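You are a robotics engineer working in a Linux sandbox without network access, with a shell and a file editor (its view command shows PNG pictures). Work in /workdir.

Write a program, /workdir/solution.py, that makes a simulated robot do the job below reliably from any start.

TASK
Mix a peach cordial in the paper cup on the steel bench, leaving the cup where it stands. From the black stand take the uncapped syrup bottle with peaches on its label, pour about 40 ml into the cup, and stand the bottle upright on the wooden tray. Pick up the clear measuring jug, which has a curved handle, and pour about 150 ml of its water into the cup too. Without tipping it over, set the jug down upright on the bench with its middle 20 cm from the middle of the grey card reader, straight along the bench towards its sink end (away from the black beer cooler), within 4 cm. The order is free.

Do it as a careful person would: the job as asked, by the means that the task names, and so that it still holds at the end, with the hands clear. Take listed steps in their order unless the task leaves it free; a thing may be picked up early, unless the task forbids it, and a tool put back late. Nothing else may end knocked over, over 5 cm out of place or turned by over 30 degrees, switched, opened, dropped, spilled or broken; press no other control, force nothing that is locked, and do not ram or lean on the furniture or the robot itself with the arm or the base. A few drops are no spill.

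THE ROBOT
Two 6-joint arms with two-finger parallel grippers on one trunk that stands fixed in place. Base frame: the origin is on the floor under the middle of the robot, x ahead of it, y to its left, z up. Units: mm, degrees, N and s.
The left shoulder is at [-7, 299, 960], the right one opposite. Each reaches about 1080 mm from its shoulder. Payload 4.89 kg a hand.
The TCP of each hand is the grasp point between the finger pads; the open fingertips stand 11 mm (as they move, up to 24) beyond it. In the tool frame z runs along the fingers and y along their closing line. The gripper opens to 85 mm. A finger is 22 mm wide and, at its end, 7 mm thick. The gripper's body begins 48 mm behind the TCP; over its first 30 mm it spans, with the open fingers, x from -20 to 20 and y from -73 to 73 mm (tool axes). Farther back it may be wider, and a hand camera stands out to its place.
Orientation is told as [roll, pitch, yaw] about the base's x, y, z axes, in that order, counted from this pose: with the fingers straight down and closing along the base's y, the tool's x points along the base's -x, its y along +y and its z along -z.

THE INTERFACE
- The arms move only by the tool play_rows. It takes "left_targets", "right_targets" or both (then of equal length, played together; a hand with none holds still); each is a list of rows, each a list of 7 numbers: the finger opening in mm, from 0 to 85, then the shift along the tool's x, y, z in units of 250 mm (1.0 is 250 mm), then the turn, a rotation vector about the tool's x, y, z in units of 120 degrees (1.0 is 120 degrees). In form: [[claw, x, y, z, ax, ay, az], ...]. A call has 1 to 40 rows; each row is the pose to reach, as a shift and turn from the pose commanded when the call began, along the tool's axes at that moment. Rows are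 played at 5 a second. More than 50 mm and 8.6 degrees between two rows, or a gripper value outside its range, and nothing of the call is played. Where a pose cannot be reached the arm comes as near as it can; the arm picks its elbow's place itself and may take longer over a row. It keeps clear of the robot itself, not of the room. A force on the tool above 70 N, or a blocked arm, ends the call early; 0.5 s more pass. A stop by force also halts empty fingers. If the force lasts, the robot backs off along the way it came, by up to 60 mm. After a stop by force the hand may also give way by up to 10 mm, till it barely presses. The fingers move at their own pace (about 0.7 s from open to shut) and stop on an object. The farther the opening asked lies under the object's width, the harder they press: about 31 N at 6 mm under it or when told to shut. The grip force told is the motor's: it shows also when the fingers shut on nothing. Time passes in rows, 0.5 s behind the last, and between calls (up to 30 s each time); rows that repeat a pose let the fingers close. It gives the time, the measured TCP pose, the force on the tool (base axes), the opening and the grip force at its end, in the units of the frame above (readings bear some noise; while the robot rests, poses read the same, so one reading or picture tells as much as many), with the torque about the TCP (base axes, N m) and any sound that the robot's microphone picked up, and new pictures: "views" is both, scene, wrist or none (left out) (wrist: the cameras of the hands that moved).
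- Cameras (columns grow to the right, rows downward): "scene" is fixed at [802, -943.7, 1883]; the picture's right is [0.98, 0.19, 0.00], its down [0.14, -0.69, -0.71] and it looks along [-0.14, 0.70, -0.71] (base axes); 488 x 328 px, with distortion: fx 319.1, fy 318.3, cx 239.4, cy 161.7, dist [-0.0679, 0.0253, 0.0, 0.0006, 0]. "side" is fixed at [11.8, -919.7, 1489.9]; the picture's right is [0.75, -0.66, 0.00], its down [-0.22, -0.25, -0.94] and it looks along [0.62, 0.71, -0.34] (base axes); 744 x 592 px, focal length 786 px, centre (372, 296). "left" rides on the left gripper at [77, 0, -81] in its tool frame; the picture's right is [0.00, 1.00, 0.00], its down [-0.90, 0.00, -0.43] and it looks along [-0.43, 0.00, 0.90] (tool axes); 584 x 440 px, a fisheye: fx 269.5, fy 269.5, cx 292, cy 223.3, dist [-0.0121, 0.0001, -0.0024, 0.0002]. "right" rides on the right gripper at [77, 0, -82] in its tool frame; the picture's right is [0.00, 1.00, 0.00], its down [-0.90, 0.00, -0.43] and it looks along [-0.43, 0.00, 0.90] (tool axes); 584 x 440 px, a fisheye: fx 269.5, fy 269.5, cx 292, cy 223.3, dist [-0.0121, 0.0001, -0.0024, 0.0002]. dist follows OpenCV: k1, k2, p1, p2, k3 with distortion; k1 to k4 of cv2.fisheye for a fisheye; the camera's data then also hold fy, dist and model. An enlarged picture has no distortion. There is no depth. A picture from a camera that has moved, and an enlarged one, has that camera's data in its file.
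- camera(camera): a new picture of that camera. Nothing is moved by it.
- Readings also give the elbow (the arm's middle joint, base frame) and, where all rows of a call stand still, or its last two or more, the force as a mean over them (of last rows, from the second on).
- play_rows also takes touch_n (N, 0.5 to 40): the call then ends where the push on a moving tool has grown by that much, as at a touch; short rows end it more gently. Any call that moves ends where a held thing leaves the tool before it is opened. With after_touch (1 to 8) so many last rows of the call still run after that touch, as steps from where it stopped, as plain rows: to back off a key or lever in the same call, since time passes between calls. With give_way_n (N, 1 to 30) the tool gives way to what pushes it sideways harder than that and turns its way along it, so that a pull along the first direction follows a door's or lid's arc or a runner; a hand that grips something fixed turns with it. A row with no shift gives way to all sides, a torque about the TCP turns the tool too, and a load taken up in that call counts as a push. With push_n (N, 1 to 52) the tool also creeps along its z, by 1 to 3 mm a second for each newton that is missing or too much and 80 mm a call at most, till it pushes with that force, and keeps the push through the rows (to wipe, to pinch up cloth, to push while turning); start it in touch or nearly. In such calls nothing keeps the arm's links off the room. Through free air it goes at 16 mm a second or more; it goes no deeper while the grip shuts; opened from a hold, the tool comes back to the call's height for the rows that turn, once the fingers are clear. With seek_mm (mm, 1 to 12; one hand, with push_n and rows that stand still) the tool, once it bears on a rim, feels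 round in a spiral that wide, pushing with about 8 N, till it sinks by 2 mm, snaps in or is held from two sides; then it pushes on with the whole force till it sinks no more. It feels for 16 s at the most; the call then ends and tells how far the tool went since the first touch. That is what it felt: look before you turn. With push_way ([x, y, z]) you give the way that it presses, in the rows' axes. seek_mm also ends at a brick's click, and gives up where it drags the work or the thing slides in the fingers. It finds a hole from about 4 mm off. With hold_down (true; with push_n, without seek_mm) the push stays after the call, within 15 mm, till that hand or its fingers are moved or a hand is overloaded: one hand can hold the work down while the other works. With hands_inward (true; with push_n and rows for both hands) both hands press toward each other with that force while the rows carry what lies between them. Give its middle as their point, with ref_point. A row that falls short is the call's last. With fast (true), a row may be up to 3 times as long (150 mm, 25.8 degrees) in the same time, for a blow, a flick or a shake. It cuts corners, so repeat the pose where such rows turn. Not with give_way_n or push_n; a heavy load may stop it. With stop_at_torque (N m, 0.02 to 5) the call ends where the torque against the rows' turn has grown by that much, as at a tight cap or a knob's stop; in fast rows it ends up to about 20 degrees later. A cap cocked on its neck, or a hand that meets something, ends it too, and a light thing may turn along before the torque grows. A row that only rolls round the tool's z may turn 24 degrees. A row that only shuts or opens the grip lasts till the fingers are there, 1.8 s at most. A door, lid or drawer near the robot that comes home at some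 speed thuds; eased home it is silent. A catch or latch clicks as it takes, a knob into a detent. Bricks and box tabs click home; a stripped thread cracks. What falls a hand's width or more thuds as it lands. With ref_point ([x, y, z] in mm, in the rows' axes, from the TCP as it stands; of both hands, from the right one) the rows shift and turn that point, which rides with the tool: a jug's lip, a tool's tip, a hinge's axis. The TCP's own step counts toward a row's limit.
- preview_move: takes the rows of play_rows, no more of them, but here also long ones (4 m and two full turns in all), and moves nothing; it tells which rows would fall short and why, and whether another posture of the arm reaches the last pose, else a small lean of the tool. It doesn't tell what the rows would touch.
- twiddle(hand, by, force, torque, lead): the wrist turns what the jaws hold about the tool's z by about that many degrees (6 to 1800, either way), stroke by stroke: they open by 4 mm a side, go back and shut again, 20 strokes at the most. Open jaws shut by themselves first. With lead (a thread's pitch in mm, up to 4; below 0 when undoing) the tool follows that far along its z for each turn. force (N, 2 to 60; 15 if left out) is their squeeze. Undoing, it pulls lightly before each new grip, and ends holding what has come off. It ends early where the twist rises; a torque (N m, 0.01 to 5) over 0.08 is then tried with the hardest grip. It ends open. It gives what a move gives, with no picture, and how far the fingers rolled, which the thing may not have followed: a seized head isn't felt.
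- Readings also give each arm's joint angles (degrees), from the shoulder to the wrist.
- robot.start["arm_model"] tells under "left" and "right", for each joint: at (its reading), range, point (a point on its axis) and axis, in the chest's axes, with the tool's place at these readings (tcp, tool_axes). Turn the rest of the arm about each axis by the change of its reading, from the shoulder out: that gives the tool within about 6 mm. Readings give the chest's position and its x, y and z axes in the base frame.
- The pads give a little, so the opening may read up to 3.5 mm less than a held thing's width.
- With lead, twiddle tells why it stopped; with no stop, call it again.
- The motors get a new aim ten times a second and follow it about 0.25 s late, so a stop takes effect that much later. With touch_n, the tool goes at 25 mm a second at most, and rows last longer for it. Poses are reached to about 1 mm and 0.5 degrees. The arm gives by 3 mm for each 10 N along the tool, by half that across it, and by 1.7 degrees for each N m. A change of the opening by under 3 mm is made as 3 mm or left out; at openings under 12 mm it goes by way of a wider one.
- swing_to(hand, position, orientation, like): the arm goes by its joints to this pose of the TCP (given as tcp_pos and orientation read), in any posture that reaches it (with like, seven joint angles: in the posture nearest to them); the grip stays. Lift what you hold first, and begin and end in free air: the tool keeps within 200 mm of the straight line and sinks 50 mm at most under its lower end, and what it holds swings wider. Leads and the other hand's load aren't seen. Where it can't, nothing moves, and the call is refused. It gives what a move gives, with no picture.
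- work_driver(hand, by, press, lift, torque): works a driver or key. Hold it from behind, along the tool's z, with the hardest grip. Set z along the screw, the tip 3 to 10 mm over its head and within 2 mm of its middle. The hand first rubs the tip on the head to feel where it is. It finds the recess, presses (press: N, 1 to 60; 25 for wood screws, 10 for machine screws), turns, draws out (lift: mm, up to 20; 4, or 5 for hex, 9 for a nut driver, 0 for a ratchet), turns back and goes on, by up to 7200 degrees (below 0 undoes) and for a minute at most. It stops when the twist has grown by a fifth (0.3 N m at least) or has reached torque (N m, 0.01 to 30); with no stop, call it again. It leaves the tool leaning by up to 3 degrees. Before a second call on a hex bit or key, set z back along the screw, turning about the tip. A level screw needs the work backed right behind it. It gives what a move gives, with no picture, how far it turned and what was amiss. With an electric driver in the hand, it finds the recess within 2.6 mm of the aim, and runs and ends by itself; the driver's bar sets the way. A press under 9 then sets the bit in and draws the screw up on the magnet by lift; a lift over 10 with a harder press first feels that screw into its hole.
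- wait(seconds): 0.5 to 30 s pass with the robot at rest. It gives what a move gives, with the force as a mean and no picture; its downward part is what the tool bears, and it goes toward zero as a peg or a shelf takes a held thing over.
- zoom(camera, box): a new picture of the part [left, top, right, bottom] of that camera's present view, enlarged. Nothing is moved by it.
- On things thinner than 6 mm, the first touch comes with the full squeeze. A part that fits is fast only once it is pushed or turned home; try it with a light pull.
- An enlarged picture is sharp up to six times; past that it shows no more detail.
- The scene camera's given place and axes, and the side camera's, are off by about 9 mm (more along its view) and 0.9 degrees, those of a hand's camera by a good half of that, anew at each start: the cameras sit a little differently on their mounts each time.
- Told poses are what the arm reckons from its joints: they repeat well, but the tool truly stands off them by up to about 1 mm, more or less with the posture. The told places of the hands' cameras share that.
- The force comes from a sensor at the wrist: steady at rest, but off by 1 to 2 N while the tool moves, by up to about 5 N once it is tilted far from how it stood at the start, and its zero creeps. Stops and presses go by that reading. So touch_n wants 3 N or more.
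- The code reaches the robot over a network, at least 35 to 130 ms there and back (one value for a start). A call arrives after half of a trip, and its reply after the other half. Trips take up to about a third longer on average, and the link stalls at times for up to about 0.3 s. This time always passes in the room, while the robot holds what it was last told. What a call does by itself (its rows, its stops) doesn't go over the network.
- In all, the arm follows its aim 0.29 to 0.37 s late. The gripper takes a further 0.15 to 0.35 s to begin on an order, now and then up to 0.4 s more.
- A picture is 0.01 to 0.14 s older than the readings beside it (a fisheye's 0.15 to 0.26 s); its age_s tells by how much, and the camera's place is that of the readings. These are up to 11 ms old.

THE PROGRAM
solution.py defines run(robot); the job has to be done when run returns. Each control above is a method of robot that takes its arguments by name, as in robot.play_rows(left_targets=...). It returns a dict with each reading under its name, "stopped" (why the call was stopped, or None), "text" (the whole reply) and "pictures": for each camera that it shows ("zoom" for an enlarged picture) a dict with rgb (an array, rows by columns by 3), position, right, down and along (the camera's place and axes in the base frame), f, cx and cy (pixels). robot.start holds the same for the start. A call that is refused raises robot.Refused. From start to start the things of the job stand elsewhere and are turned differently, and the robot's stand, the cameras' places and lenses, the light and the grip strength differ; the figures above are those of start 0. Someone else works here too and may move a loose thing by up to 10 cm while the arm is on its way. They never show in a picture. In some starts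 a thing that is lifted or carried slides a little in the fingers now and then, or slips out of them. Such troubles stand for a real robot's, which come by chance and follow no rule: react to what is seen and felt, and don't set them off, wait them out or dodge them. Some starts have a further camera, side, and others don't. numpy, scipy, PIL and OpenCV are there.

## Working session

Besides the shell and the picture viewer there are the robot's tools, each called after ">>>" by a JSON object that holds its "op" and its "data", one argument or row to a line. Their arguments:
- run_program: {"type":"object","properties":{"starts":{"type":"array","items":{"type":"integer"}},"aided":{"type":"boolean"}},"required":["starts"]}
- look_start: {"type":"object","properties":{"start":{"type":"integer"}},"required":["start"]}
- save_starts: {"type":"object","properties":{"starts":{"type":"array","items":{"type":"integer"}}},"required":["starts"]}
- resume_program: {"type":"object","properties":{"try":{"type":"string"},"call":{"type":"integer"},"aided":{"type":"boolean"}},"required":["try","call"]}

Start 0 reads:
clock: 0.0
left_tcp_pos: [377.1, 92.2, 1253.7]
left_orientation: [0.1, 0.1, 0.0]
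left_ft_force: [0.0, 0.0, 0.0]
left_ft_torque: [0.0, 0.0, 0.0]
left_grip_width: 85.2
left_grasp_force: 0.0
left_joint angles: [28.9, -5.3, 0.0, 78.5, 73.2, 90.0, 28.9]
left_elbow: [22.9, 433.0, 1382.9]
right_tcp_pos: [355.5, -156.0, 1334.6]
right_orientation: [0.2, 0.0, 0.0]
right_ft_force: [0.0, 0.0, 0.0]
right_ft_torque: [0.0, 0.0, 0.0]
right_grip_width: 85.2
right_grasp_force: 0.1
right_joint angles: [21.9, -9.0, 0.0, 68.9, 60.0, 89.9, 22.0]
right_elbow: [-3.9, -438.1, 1380.2]
chest position: [0.0, 0.0, 960.1]
chest axes: [[1.0, 0.0, 0.0], [0.0, 1.0, 0.0], [0.0, 0.0, 1.0]]
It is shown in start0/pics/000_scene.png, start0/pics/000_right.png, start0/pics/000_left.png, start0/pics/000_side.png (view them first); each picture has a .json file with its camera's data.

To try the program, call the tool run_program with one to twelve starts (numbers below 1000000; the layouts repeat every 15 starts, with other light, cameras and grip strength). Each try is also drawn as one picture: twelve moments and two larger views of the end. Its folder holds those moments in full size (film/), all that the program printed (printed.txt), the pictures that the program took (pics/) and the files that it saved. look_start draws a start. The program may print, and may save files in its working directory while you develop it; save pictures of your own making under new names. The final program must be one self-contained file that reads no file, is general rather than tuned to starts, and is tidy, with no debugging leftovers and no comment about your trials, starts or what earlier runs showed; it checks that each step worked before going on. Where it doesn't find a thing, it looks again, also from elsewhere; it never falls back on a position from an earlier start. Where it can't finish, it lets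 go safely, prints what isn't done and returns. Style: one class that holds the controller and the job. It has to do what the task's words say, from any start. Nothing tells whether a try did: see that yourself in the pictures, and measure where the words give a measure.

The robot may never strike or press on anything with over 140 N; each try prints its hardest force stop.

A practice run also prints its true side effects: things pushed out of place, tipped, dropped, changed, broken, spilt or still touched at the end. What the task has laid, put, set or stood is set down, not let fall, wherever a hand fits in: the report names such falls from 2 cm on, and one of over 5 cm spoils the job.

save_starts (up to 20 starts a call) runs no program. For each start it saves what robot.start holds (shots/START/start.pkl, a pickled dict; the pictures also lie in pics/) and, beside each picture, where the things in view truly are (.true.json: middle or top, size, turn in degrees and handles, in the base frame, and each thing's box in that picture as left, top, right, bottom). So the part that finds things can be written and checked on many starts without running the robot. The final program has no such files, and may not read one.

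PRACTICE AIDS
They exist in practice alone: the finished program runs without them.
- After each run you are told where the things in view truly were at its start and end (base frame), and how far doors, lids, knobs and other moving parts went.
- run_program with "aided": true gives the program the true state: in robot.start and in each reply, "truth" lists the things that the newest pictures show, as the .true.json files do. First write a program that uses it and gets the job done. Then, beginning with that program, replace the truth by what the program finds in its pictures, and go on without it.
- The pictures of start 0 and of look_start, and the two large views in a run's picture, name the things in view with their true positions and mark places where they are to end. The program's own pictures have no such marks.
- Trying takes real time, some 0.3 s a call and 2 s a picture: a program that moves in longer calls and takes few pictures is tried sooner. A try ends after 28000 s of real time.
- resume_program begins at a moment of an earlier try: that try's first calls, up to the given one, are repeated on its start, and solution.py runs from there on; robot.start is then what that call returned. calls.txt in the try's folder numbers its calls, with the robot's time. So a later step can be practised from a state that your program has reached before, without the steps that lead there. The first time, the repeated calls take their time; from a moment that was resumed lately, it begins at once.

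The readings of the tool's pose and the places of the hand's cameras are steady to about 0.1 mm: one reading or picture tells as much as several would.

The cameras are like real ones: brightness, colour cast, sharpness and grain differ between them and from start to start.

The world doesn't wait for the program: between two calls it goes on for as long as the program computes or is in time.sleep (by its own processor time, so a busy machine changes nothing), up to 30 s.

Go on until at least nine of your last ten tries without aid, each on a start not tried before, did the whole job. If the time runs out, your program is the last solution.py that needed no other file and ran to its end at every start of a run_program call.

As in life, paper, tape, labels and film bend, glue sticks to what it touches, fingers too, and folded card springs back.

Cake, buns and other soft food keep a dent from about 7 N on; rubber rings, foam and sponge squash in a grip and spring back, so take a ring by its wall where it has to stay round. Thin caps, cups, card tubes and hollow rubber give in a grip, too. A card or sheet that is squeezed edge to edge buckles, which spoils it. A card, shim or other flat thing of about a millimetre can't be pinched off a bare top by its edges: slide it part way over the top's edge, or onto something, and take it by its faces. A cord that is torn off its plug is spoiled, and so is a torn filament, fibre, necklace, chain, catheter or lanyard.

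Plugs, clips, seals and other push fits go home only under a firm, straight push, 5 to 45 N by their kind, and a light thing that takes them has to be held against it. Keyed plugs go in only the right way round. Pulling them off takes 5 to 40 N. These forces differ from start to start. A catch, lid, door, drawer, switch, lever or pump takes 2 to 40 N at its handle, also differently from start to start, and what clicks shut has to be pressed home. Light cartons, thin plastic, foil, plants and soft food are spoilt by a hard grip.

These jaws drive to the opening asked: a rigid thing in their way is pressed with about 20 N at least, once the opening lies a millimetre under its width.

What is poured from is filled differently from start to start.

```bash
cd /workdir; ls -laR . | head -50; cat start0/pics/*.json; nproc; free -g; python3 -c "import cv2, scipy, numpy, sys; print(cv2.__version__, scipy.__version__, numpy.__version__, sys.version)"; pip list 2>/dev/null
```

```text
.:
total 16
drwxr-xr-x  4 agent agent 4096 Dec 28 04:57 .
drwxr-xr-x 22 root  root  4096 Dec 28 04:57 ..
drwxr-xr-x  2 agent agent 4096 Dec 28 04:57 pics
drwxr-xr-x  3 agent agent 4096 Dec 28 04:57 start0

./pics:
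total 8
drwxr-xr-x 2 agent agent 4096 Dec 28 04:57 .
drwxr-xr-x 4 agent agent 4096 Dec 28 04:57 ..

./start0:
total 12
drwxr-xr-x 3 agent agent 4096 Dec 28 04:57 .
drwxr-xr-x 4 agent agent 4096 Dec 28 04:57 ..
drwxr-xr-x 2 agent agent 4096 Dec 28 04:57 pics

./start0/pics:
total 1552
drwxr-xr-x 2 agent agent   4096 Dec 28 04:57 .
drwxr-xr-x 3 agent agent   4096 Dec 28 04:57 ..
-rw-r--r-- 1 agent agent    268 Jan  1  1970 000_left.json
-rw-r--r-- 1 agent agent 333204 Jan  1  1970 000_left.png
-rw-r--r-- 1 agent agent    272 Jan  1  1970 000_right.json
-rw-r--r-- 1 agent agent 354198 Jan  1  1970 000_right.png
-rw-r--r-- 1 agent agent    271 Jan  1  1970 000_scene.json
-rw-r--r-- 1 agent agent 273828 Jan  1  1970 000_scene.png
-rw-r--r-- 1 agent agent    195 Jan  1  1970 000_side.json
-rw-r--r-- 1 agent agent 596927 Jan  1  1970 000_side.png
{"position": [300.1, 91.1, 1334.8], "right": [-0.001, 1.0, 0.0019], "down": [0.9025, 0.0001, 0.4308], "along": [0.4308, 0.0021, -0.9025], "f": 269.5, "cx": 292.0, "cy": 223.3, "fy": 269.5, "dist": [-0.0121, 0.0001, -0.0024, 0.0002], "model": "fisheye", "age_s": 0.242}{"position": [279.0, -155.3, 1416.6], "right": [-0.0005, 1.0, 0.0034], "down": [0.9019, -0.0011, 0.4319], "along": [0.4319, 0.0033, -0.9019], "f": 269.5, "cx": 292.0, "cy": 223.3, "fy": 269.5, "dist": [-0.0121, 0.0001, -0.0024, 0.0002], "model": "fisheye", "age_s": 0.188}{"position": [802.0, -943.7, 1883.0], "right": [0.9815, 0.1915, 0.0], "down": [0.1351, -0.6924, -0.7088], "along": [-0.1357, 0.6957, -0.7054], "f": 319.1, "cx": 239.4, "cy": 161.7, "fy": 318.3, "dist": [-0.0679, 0.0253, 0.0, 0.0006, 0], "model": "radial", "age_s": 0.063}{"position": [11.8, -919.7, 1489.9], "right": [0.7521, -0.659, 0.0], "down": [-0.2218, -0.2532, -0.9416], "along": [0.6206, 0.7082, -0.3366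], "f": 785.9, "cx": 372.0, "cy": 296.0, "age_s": 0.043}2
               total        used        free      shared  buff/cache   available
Mem:               3           0           3           0           0           3
Swap:              0           0           0
4.12.0 1.16.1 2.3.5 3.13.15 (main, Aug  5 2026, 12:25:43) [GCC 15.3.0]
```

View /workdir/start0/pics/000_scene.png

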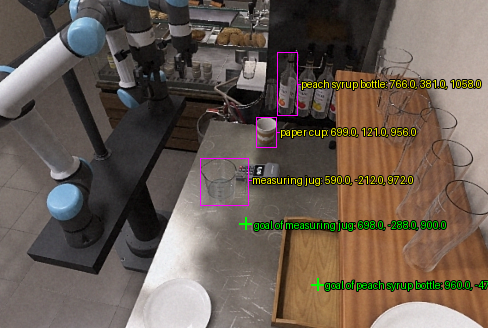

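View /workdir/start0/pics/000_side.png

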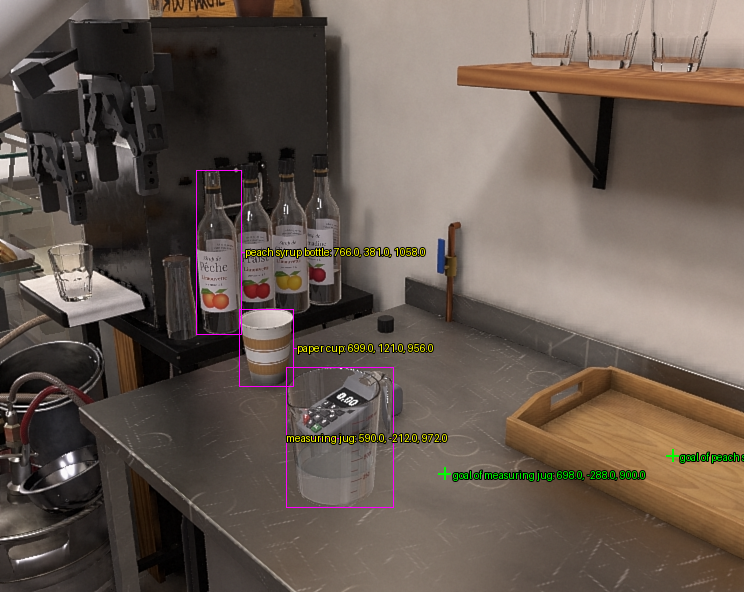

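View /workdir/start0/pics/000_left.png

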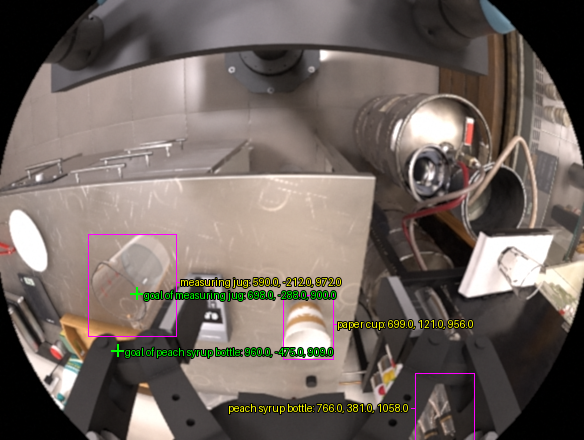

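View /workdir/start0/pics/000_right.png

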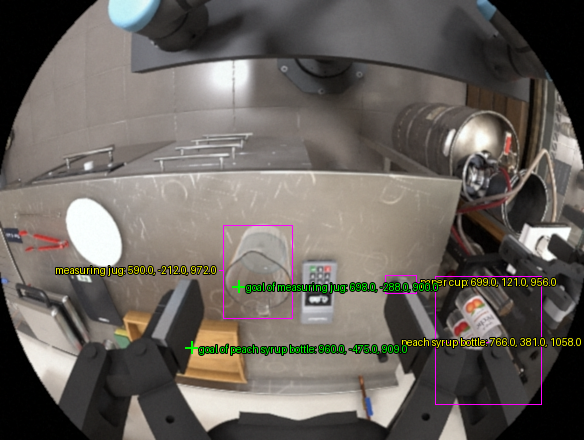

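>>> {"op": "save_starts", "data": {
  "starts": [0,1,2,3,4,5,6,7,8,9,10,11,12,13,14,15,16,17,18,19]
}}

```text
shots/0: start.pkl, pics/000_scene.true.json, pics/000_right.true.json, pics/000_left.true.json, pics/000_side.true.json
shots/1: start.pkl, pics/000_scene.true.json, pics/000_right.true.json, pics/000_left.true.json, pics/000_side.true.json
shots/2: start.pkl, pics/000_scene.true.json, pics/000_right.true.json, pics/000_left.true.json, pics/000_side.true.json
shots/3: start.pkl, pics/000_scene.true.json, pics/000_right.true.json, pics/000_left.true.json, pics/000_side.true.json
shots/4: start.pkl, pics/000_scene.true.json, pics/000_right.true.json, pics/000_left.true.json, pics/000_side.true.json
shots/5: start.pkl, pics/000_scene.true.json, pics/000_right.true.json, pics/000_left.true.json, pics/000_side.true.json
shots/6: start.pkl, pics/000_scene.true.json, pics/000_right.true.json, pics/000_left.true.json, pics/000_side.true.json
shots/7: start.pkl, pics/000_scene.true.json, pics/000_right.true.json, pics/000_left.true.json, pics/000_side.true.json
shots/8: start.pkl, pics/000_scene.true.json, pics/000_right.true.json, pics/000_left.true.json, pics/000_side.true.json
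shots/9: start.pkl, pics/000_scene.true.json, pics/000_right.true.json, pics/000_left.true.json, pics/000_side.true.json
shots/10: start.pkl, pics/000_scene.true.json, pics/000_right.true.json, pics/000_left.true.json, pics/000_side.true.json
shots/11: start.pkl, pics/000_scene.true.json, pics/000_right.true.json, pics/000_left.true.json, pics/000_side.true.json
shots/12: start.pkl, pics/000_scene.true.json, pics/000_right.true.json, pics/000_left.true.json, pics/000_side.true.json
shots/13: start.pkl, pics/000_scene.true.json, pics/000_right.true.json, pics/000_left.true.json, pics/000_side.true.json
shots/14: start.pkl, pics/000_scene.true.json, pics/000_right.true.json, pics/000_left.true.json, pics/000_side.true.json
shots/15: start.pkl, pics/000_scene.true.json, pics/000_right.true.json, pics/000_left.true.json, pics/000_side.true.json
shots/16: start.pkl, pics/000_scene.true.json, pics/000_right.true.json, pics/000_left.true.json, pics/000_side.true.json
shots/17: start.pkl, pics/000_scene.true.json, pics/000_right.true.json, pics/000_left.true.json, pics/000_side.true.json
shots/18: start.pkl, pics/000_scene.true.json, pics/000_right.true.json, pics/000_left.true.json, pics/000_side.true.json
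shots/19: start.pkl, pics/000_scene.true.json, pics/000_right.true.json, pics/000_left.true.json, pics/000_side.true.json
```

```bash
cd /workdir; ls shots/0 shots/0/pics shots/1/pics; cat shots/0/pics/000_scene.true.json; echo; cat shots/0/pics/000_side.true.json; echo; python3 -c "
import pickle, numpy as np, pprint
s=pickle.load(open('shots/0/start.pkl','rb'))
for k,v in s.items():
    if k=='pictures':
        for c,p in v.items(): print(c,{a:(b.shape if hasattr(b,'shape') and a=='rgb' else b) for a,b in p.items()})
    else: print(k, v)
"
```

```text
shots/0:
pics
start.pkl

shots/0/pics:
000_left.json
000_left.png
000_left.true.json
000_right.json
000_right.png
000_right.true.json
000_scene.json
000_scene.png
000_scene.true.json
000_side.json
000_side.png
000_side.true.json

shots/1/pics:
000_left.json
000_left.png
000_left.true.json
000_right.json
000_right.png
000_right.true.json
000_scene.json
000_scene.png
000_scene.true.json
000_side.json
000_side.png
000_side.true.json
{"time_s": 0.0, "things": [{"name": "peach syrup bottle", "centre": [766.0, 381.0, 1058.0], "size": [77.0, 77.0, 316.0], "yaw": -48.0, "tilt": 0, "foot_top_z": [900.0, 1216.0], "box": [277, 52, 297, 115]}, {"name": "paper cup", "centre": [699.0, 121.0, 956.0], "size": [90.0, 88.0, 112.0], "yaw": 103.0, "tilt": 0, "foot_top_z": [900.0, 1012.0], "box": [256, 117, 276, 147]}, {"name": "serving tray", "top": [960.0, -475.0, 909.0], "size": [328.0, 238.0], "yaw": -90.0}, {"name": "measuring jug", "centre": [590.0, -212.0, 972.0], "size": [173.0, 120.0, 145.0], "yaw": 4.0, "tilt": 0, "foot_top_z": [900.0, 1045.0], "handles": [[670.0, -207.0, 980.0]], "box": [200, 158, 248, 205]}, {"name": "steel work bench", "top": [770.0, -510.0, 900.0], "size": [1460.0, 680.0], "yaw": -90.0}]}
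{"time_s": 0.0, "things": [{"name": "peach syrup bottle", "centre": [766.0, 381.0, 1058.0], "size": [77.0, 77.0, 316.0], "yaw": -48.0, "tilt": 0, "foot_top_z": [900.0, 1216.0], "box": [196, 170, 241, 334]}, {"name": "paper cup", "centre": [699.0, 121.0, 956.0], "size": [90.0, 88.0, 112.0], "yaw": 103.0, "tilt": 0, "foot_top_z": [900.0, 1012.0], "box": [239, 309, 293, 386]}, {"name": "serving tray", "top": [960.0, -475.0, 909.0], "size": [328.0, 238.0], "yaw": -90.0}, {"name": "measuring jug", "centre": [590.0, -212.0, 972.0], "size": [173.0, 120.0, 145.0], "yaw": 4.0, "tilt": 0, "foot_top_z": [900.0, 1045.0], "handles": [[670.0, -207.0, 980.0]], "box": [286, 367, 393, 507]}, {"name": "steel work bench", "top": [770.0, -510.0, 900.0], "size": [1460.0, 680.0], "yaw": -90.0}]}
stopped None
text clock: 0.0
left_tcp_pos: [377.1, 92.2, 1253.7]
left_orientation: [0.1, 0.1, 0.0]
left_ft_force: [0.0, 0.0, 0.0]
left_ft_torque: [0.0, 0.0, 0.0]
left_grip_width: 85.2
left_grasp_force: 0.0
left_joint angles: [28.9, -5.3, 0.0, 78.5, 73.2, 90.0, 28.9]
left_elbow: [22.9, 433.0, 1382.9]
right_tcp_pos: [355.5, -156.0, 1334.6]
right_orientation: [0.2, 0.0, 0.0]
right_ft_force: [0.0, 0.0, 0.0]
right_ft_torque: [0.0, 0.0, 0.0]
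right_grip_width: 85.2
right_grasp_force: 0.1
right_joint angles: [21.9, -9.0, 0.0, 68.9, 60.0, 89.9, 22.0]
right_elbow: [-3.9, -438.1, 1380.2]
chest position: [0.0, 0.0, 960.1]
chest axes: [[1.0, 0.0, 0.0], [0.0, 1.0, 0.0], [0.0, 0.0, 1.0]]
clock 0.0
left_tcp_pos [377.1, 92.2, 1253.7]
left_orientation [0.1, 0.1, 0.0]
left_ft_force [0.0, 0.0, 0.0]
left_ft_torque [0.0, 0.0, 0.0]
left_grip_width 85.2
left_grasp_force 0.0
left_joint angles [28.9, -5.3, 0.0, 78.5, 73.2, 90.0, 28.9]
left_elbow [22.9, 433.0, 1382.9]
right_tcp_pos [355.5, -156.0, 1334.6]
right_orientation [0.2, 0.0, 0.0]
right_ft_force [0.0, 0.0, 0.0]
right_ft_torque [0.0, 0.0, 0.0]
right_grip_width 85.2
right_grasp_force 0.1
right_joint angles [21.9, -9.0, 0.0, 68.9, 60.0, 89.9, 22.0]
right_elbow [-3.9, -438.1, 1380.2]
chest position [0.0, 0.0, 960.1]
chest axes [[1.0, 0.0, 0.0], [0.0, 1.0, 0.0], [0.0, 0.0, 1.0]]
scene {'position': array([ 802. , -943.7, 1883. ]), 'right': array([0.9815, 0.1915, 0.    ]), 'down': array([ 0.1351, -0.6924, -0.7088]), 'along': array([-0.1357,  0.6957, -0.7054]), 'f': 319.1, 'cx': 239.4, 'cy': 161.7, 'fy': 318.3, 'dist': array([-0.0679,  0.0253,  0.    ,  0.0006,  0.    ]), 'model': 'radial', 'age_s': 0.063, 'rgb': (328, 488, 3)}
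right {'position': array([ 279. , -155.3, 1416.6]), 'right': array([-5.0e-04,  1.0e+00,  3.4e-03]), 'down': array([ 0.9019, -0.0011,  0.4319]), 'along': array([ 0.4319,  0.0033, -0.9019]), 'f': 269.5, 'cx': 292.0, 'cy': 223.3, 'fy': 269.5, 'dist': array([-0.0121,  0.0001, -0.0024,  0.0002]), 'model': 'fisheye', 'age_s': 0.188, 'rgb': (440, 584, 3)}
left {'position': array([ 300.1,   91.1, 1334.8]), 'right': array([-0.001 ,  1.    ,  0.0019]), 'down': array([9.025e-01, 1.000e-04, 4.308e-01]), 'along': array([ 0.4308,  0.0021, -0.9025]), 'f': 269.5, 'cx': 292.0, 'cy': 223.3, 'fy': 269.5, 'dist': array([-0.0121,  0.0001, -0.0024,  0.0002]), 'model': 'fisheye', 'age_s': 0.242, 'rgb': (440, 584, 3)}
side {'position': array([  11.8, -919.7, 1489.9]), 'right': array([ 0.7521, -0.659 ,  0.    ]), 'down': array([-0.2218, -0.2532, -0.9416]), 'along': array([ 0.6206,  0.7082, -0.3366]), 'f': 785.9, 'cx': 372.0, 'cy': 296.0, 'age_s': 0.043, 'rgb': (592, 744, 3)}
arm_model {'left': {'at': [28.89, -5.26, 0.0, 78.55, 73.2, 90.01, 28.87], 'range': [[-170.0, 170.0], [-95.0, 112.0], [0.0, 0.0], [2.0, 164.0], [-66.0, 273.0], [-170.0, 170.0], [-175.0, 175.0]], 'point': [[60.0, 420.0, 0.0], [-6.7, 299.2, 0.0], [-6.7, 299.2, 0.0], [22.5, 432.7, 423.2], [351.2, 251.3, 535.9], [289.9, 140.1, 535.9], [377.3, 91.9, 435.8]], 'axis': [[0.0, 0.0, -1.0], [0.4831, 0.8756, 0.0], [0.0, 0.0, 0.0], [0.4831, 0.8756, 0.0], [-0.4831, -0.8756, 0.0], [0.8756, -0.4831, -0.0015], [0.0012, -0.001, 1.0]], 'slides': [False, False, False, False, False, False, False], 'tcp': [377.1, 92.0, 293.8], 'tool_axes': [[-1.0, 0.0003, 0.0012], [0.0003, 1.0, 0.001], [-0.0012, 0.001, -1.0]]}, 'right': {'at': [21.94, -9.0, 0.0, 68.87, 59.96, 89.85, 21.97], 'range': [[-170.0, 170.0], [-95.0, 112.0], [0.0, 0.0], [2.0, 164.0], [-66.0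, 273.0], [-170.0, 170.0], [-175.0, 175.0]], 'point': [[60.0, -420.0, 0.0], [8.5, -292.0, 0.0], [8.5, -292.0, 0.0], [-4.3, -438.3, 419.8], [310.2, -311.7, 616.5], [262.8, -193.9, 616.5], [355.6, -156.2, 516.7]], 'axis': [[0.0, 0.0, 1.0], [-0.3736, 0.9276, 0.0], [0.0, 0.0, 0.0], [-0.3736, 0.9276, 0.0], [0.3736, -0.9276, 0.0], [-0.9276, -0.3736, -0.0015], [0.0004, 0.0029, -1.0]], 'slides': [False, False, False, False, False, False, False], 'tcp': [355.6, -155.8, 374.6], 'tool_axes': [[-1.0, 0.0005, -0.0004], [0.0005, 1.0, 0.0029], [0.0004, 0.0029, -1.0]]}}
```

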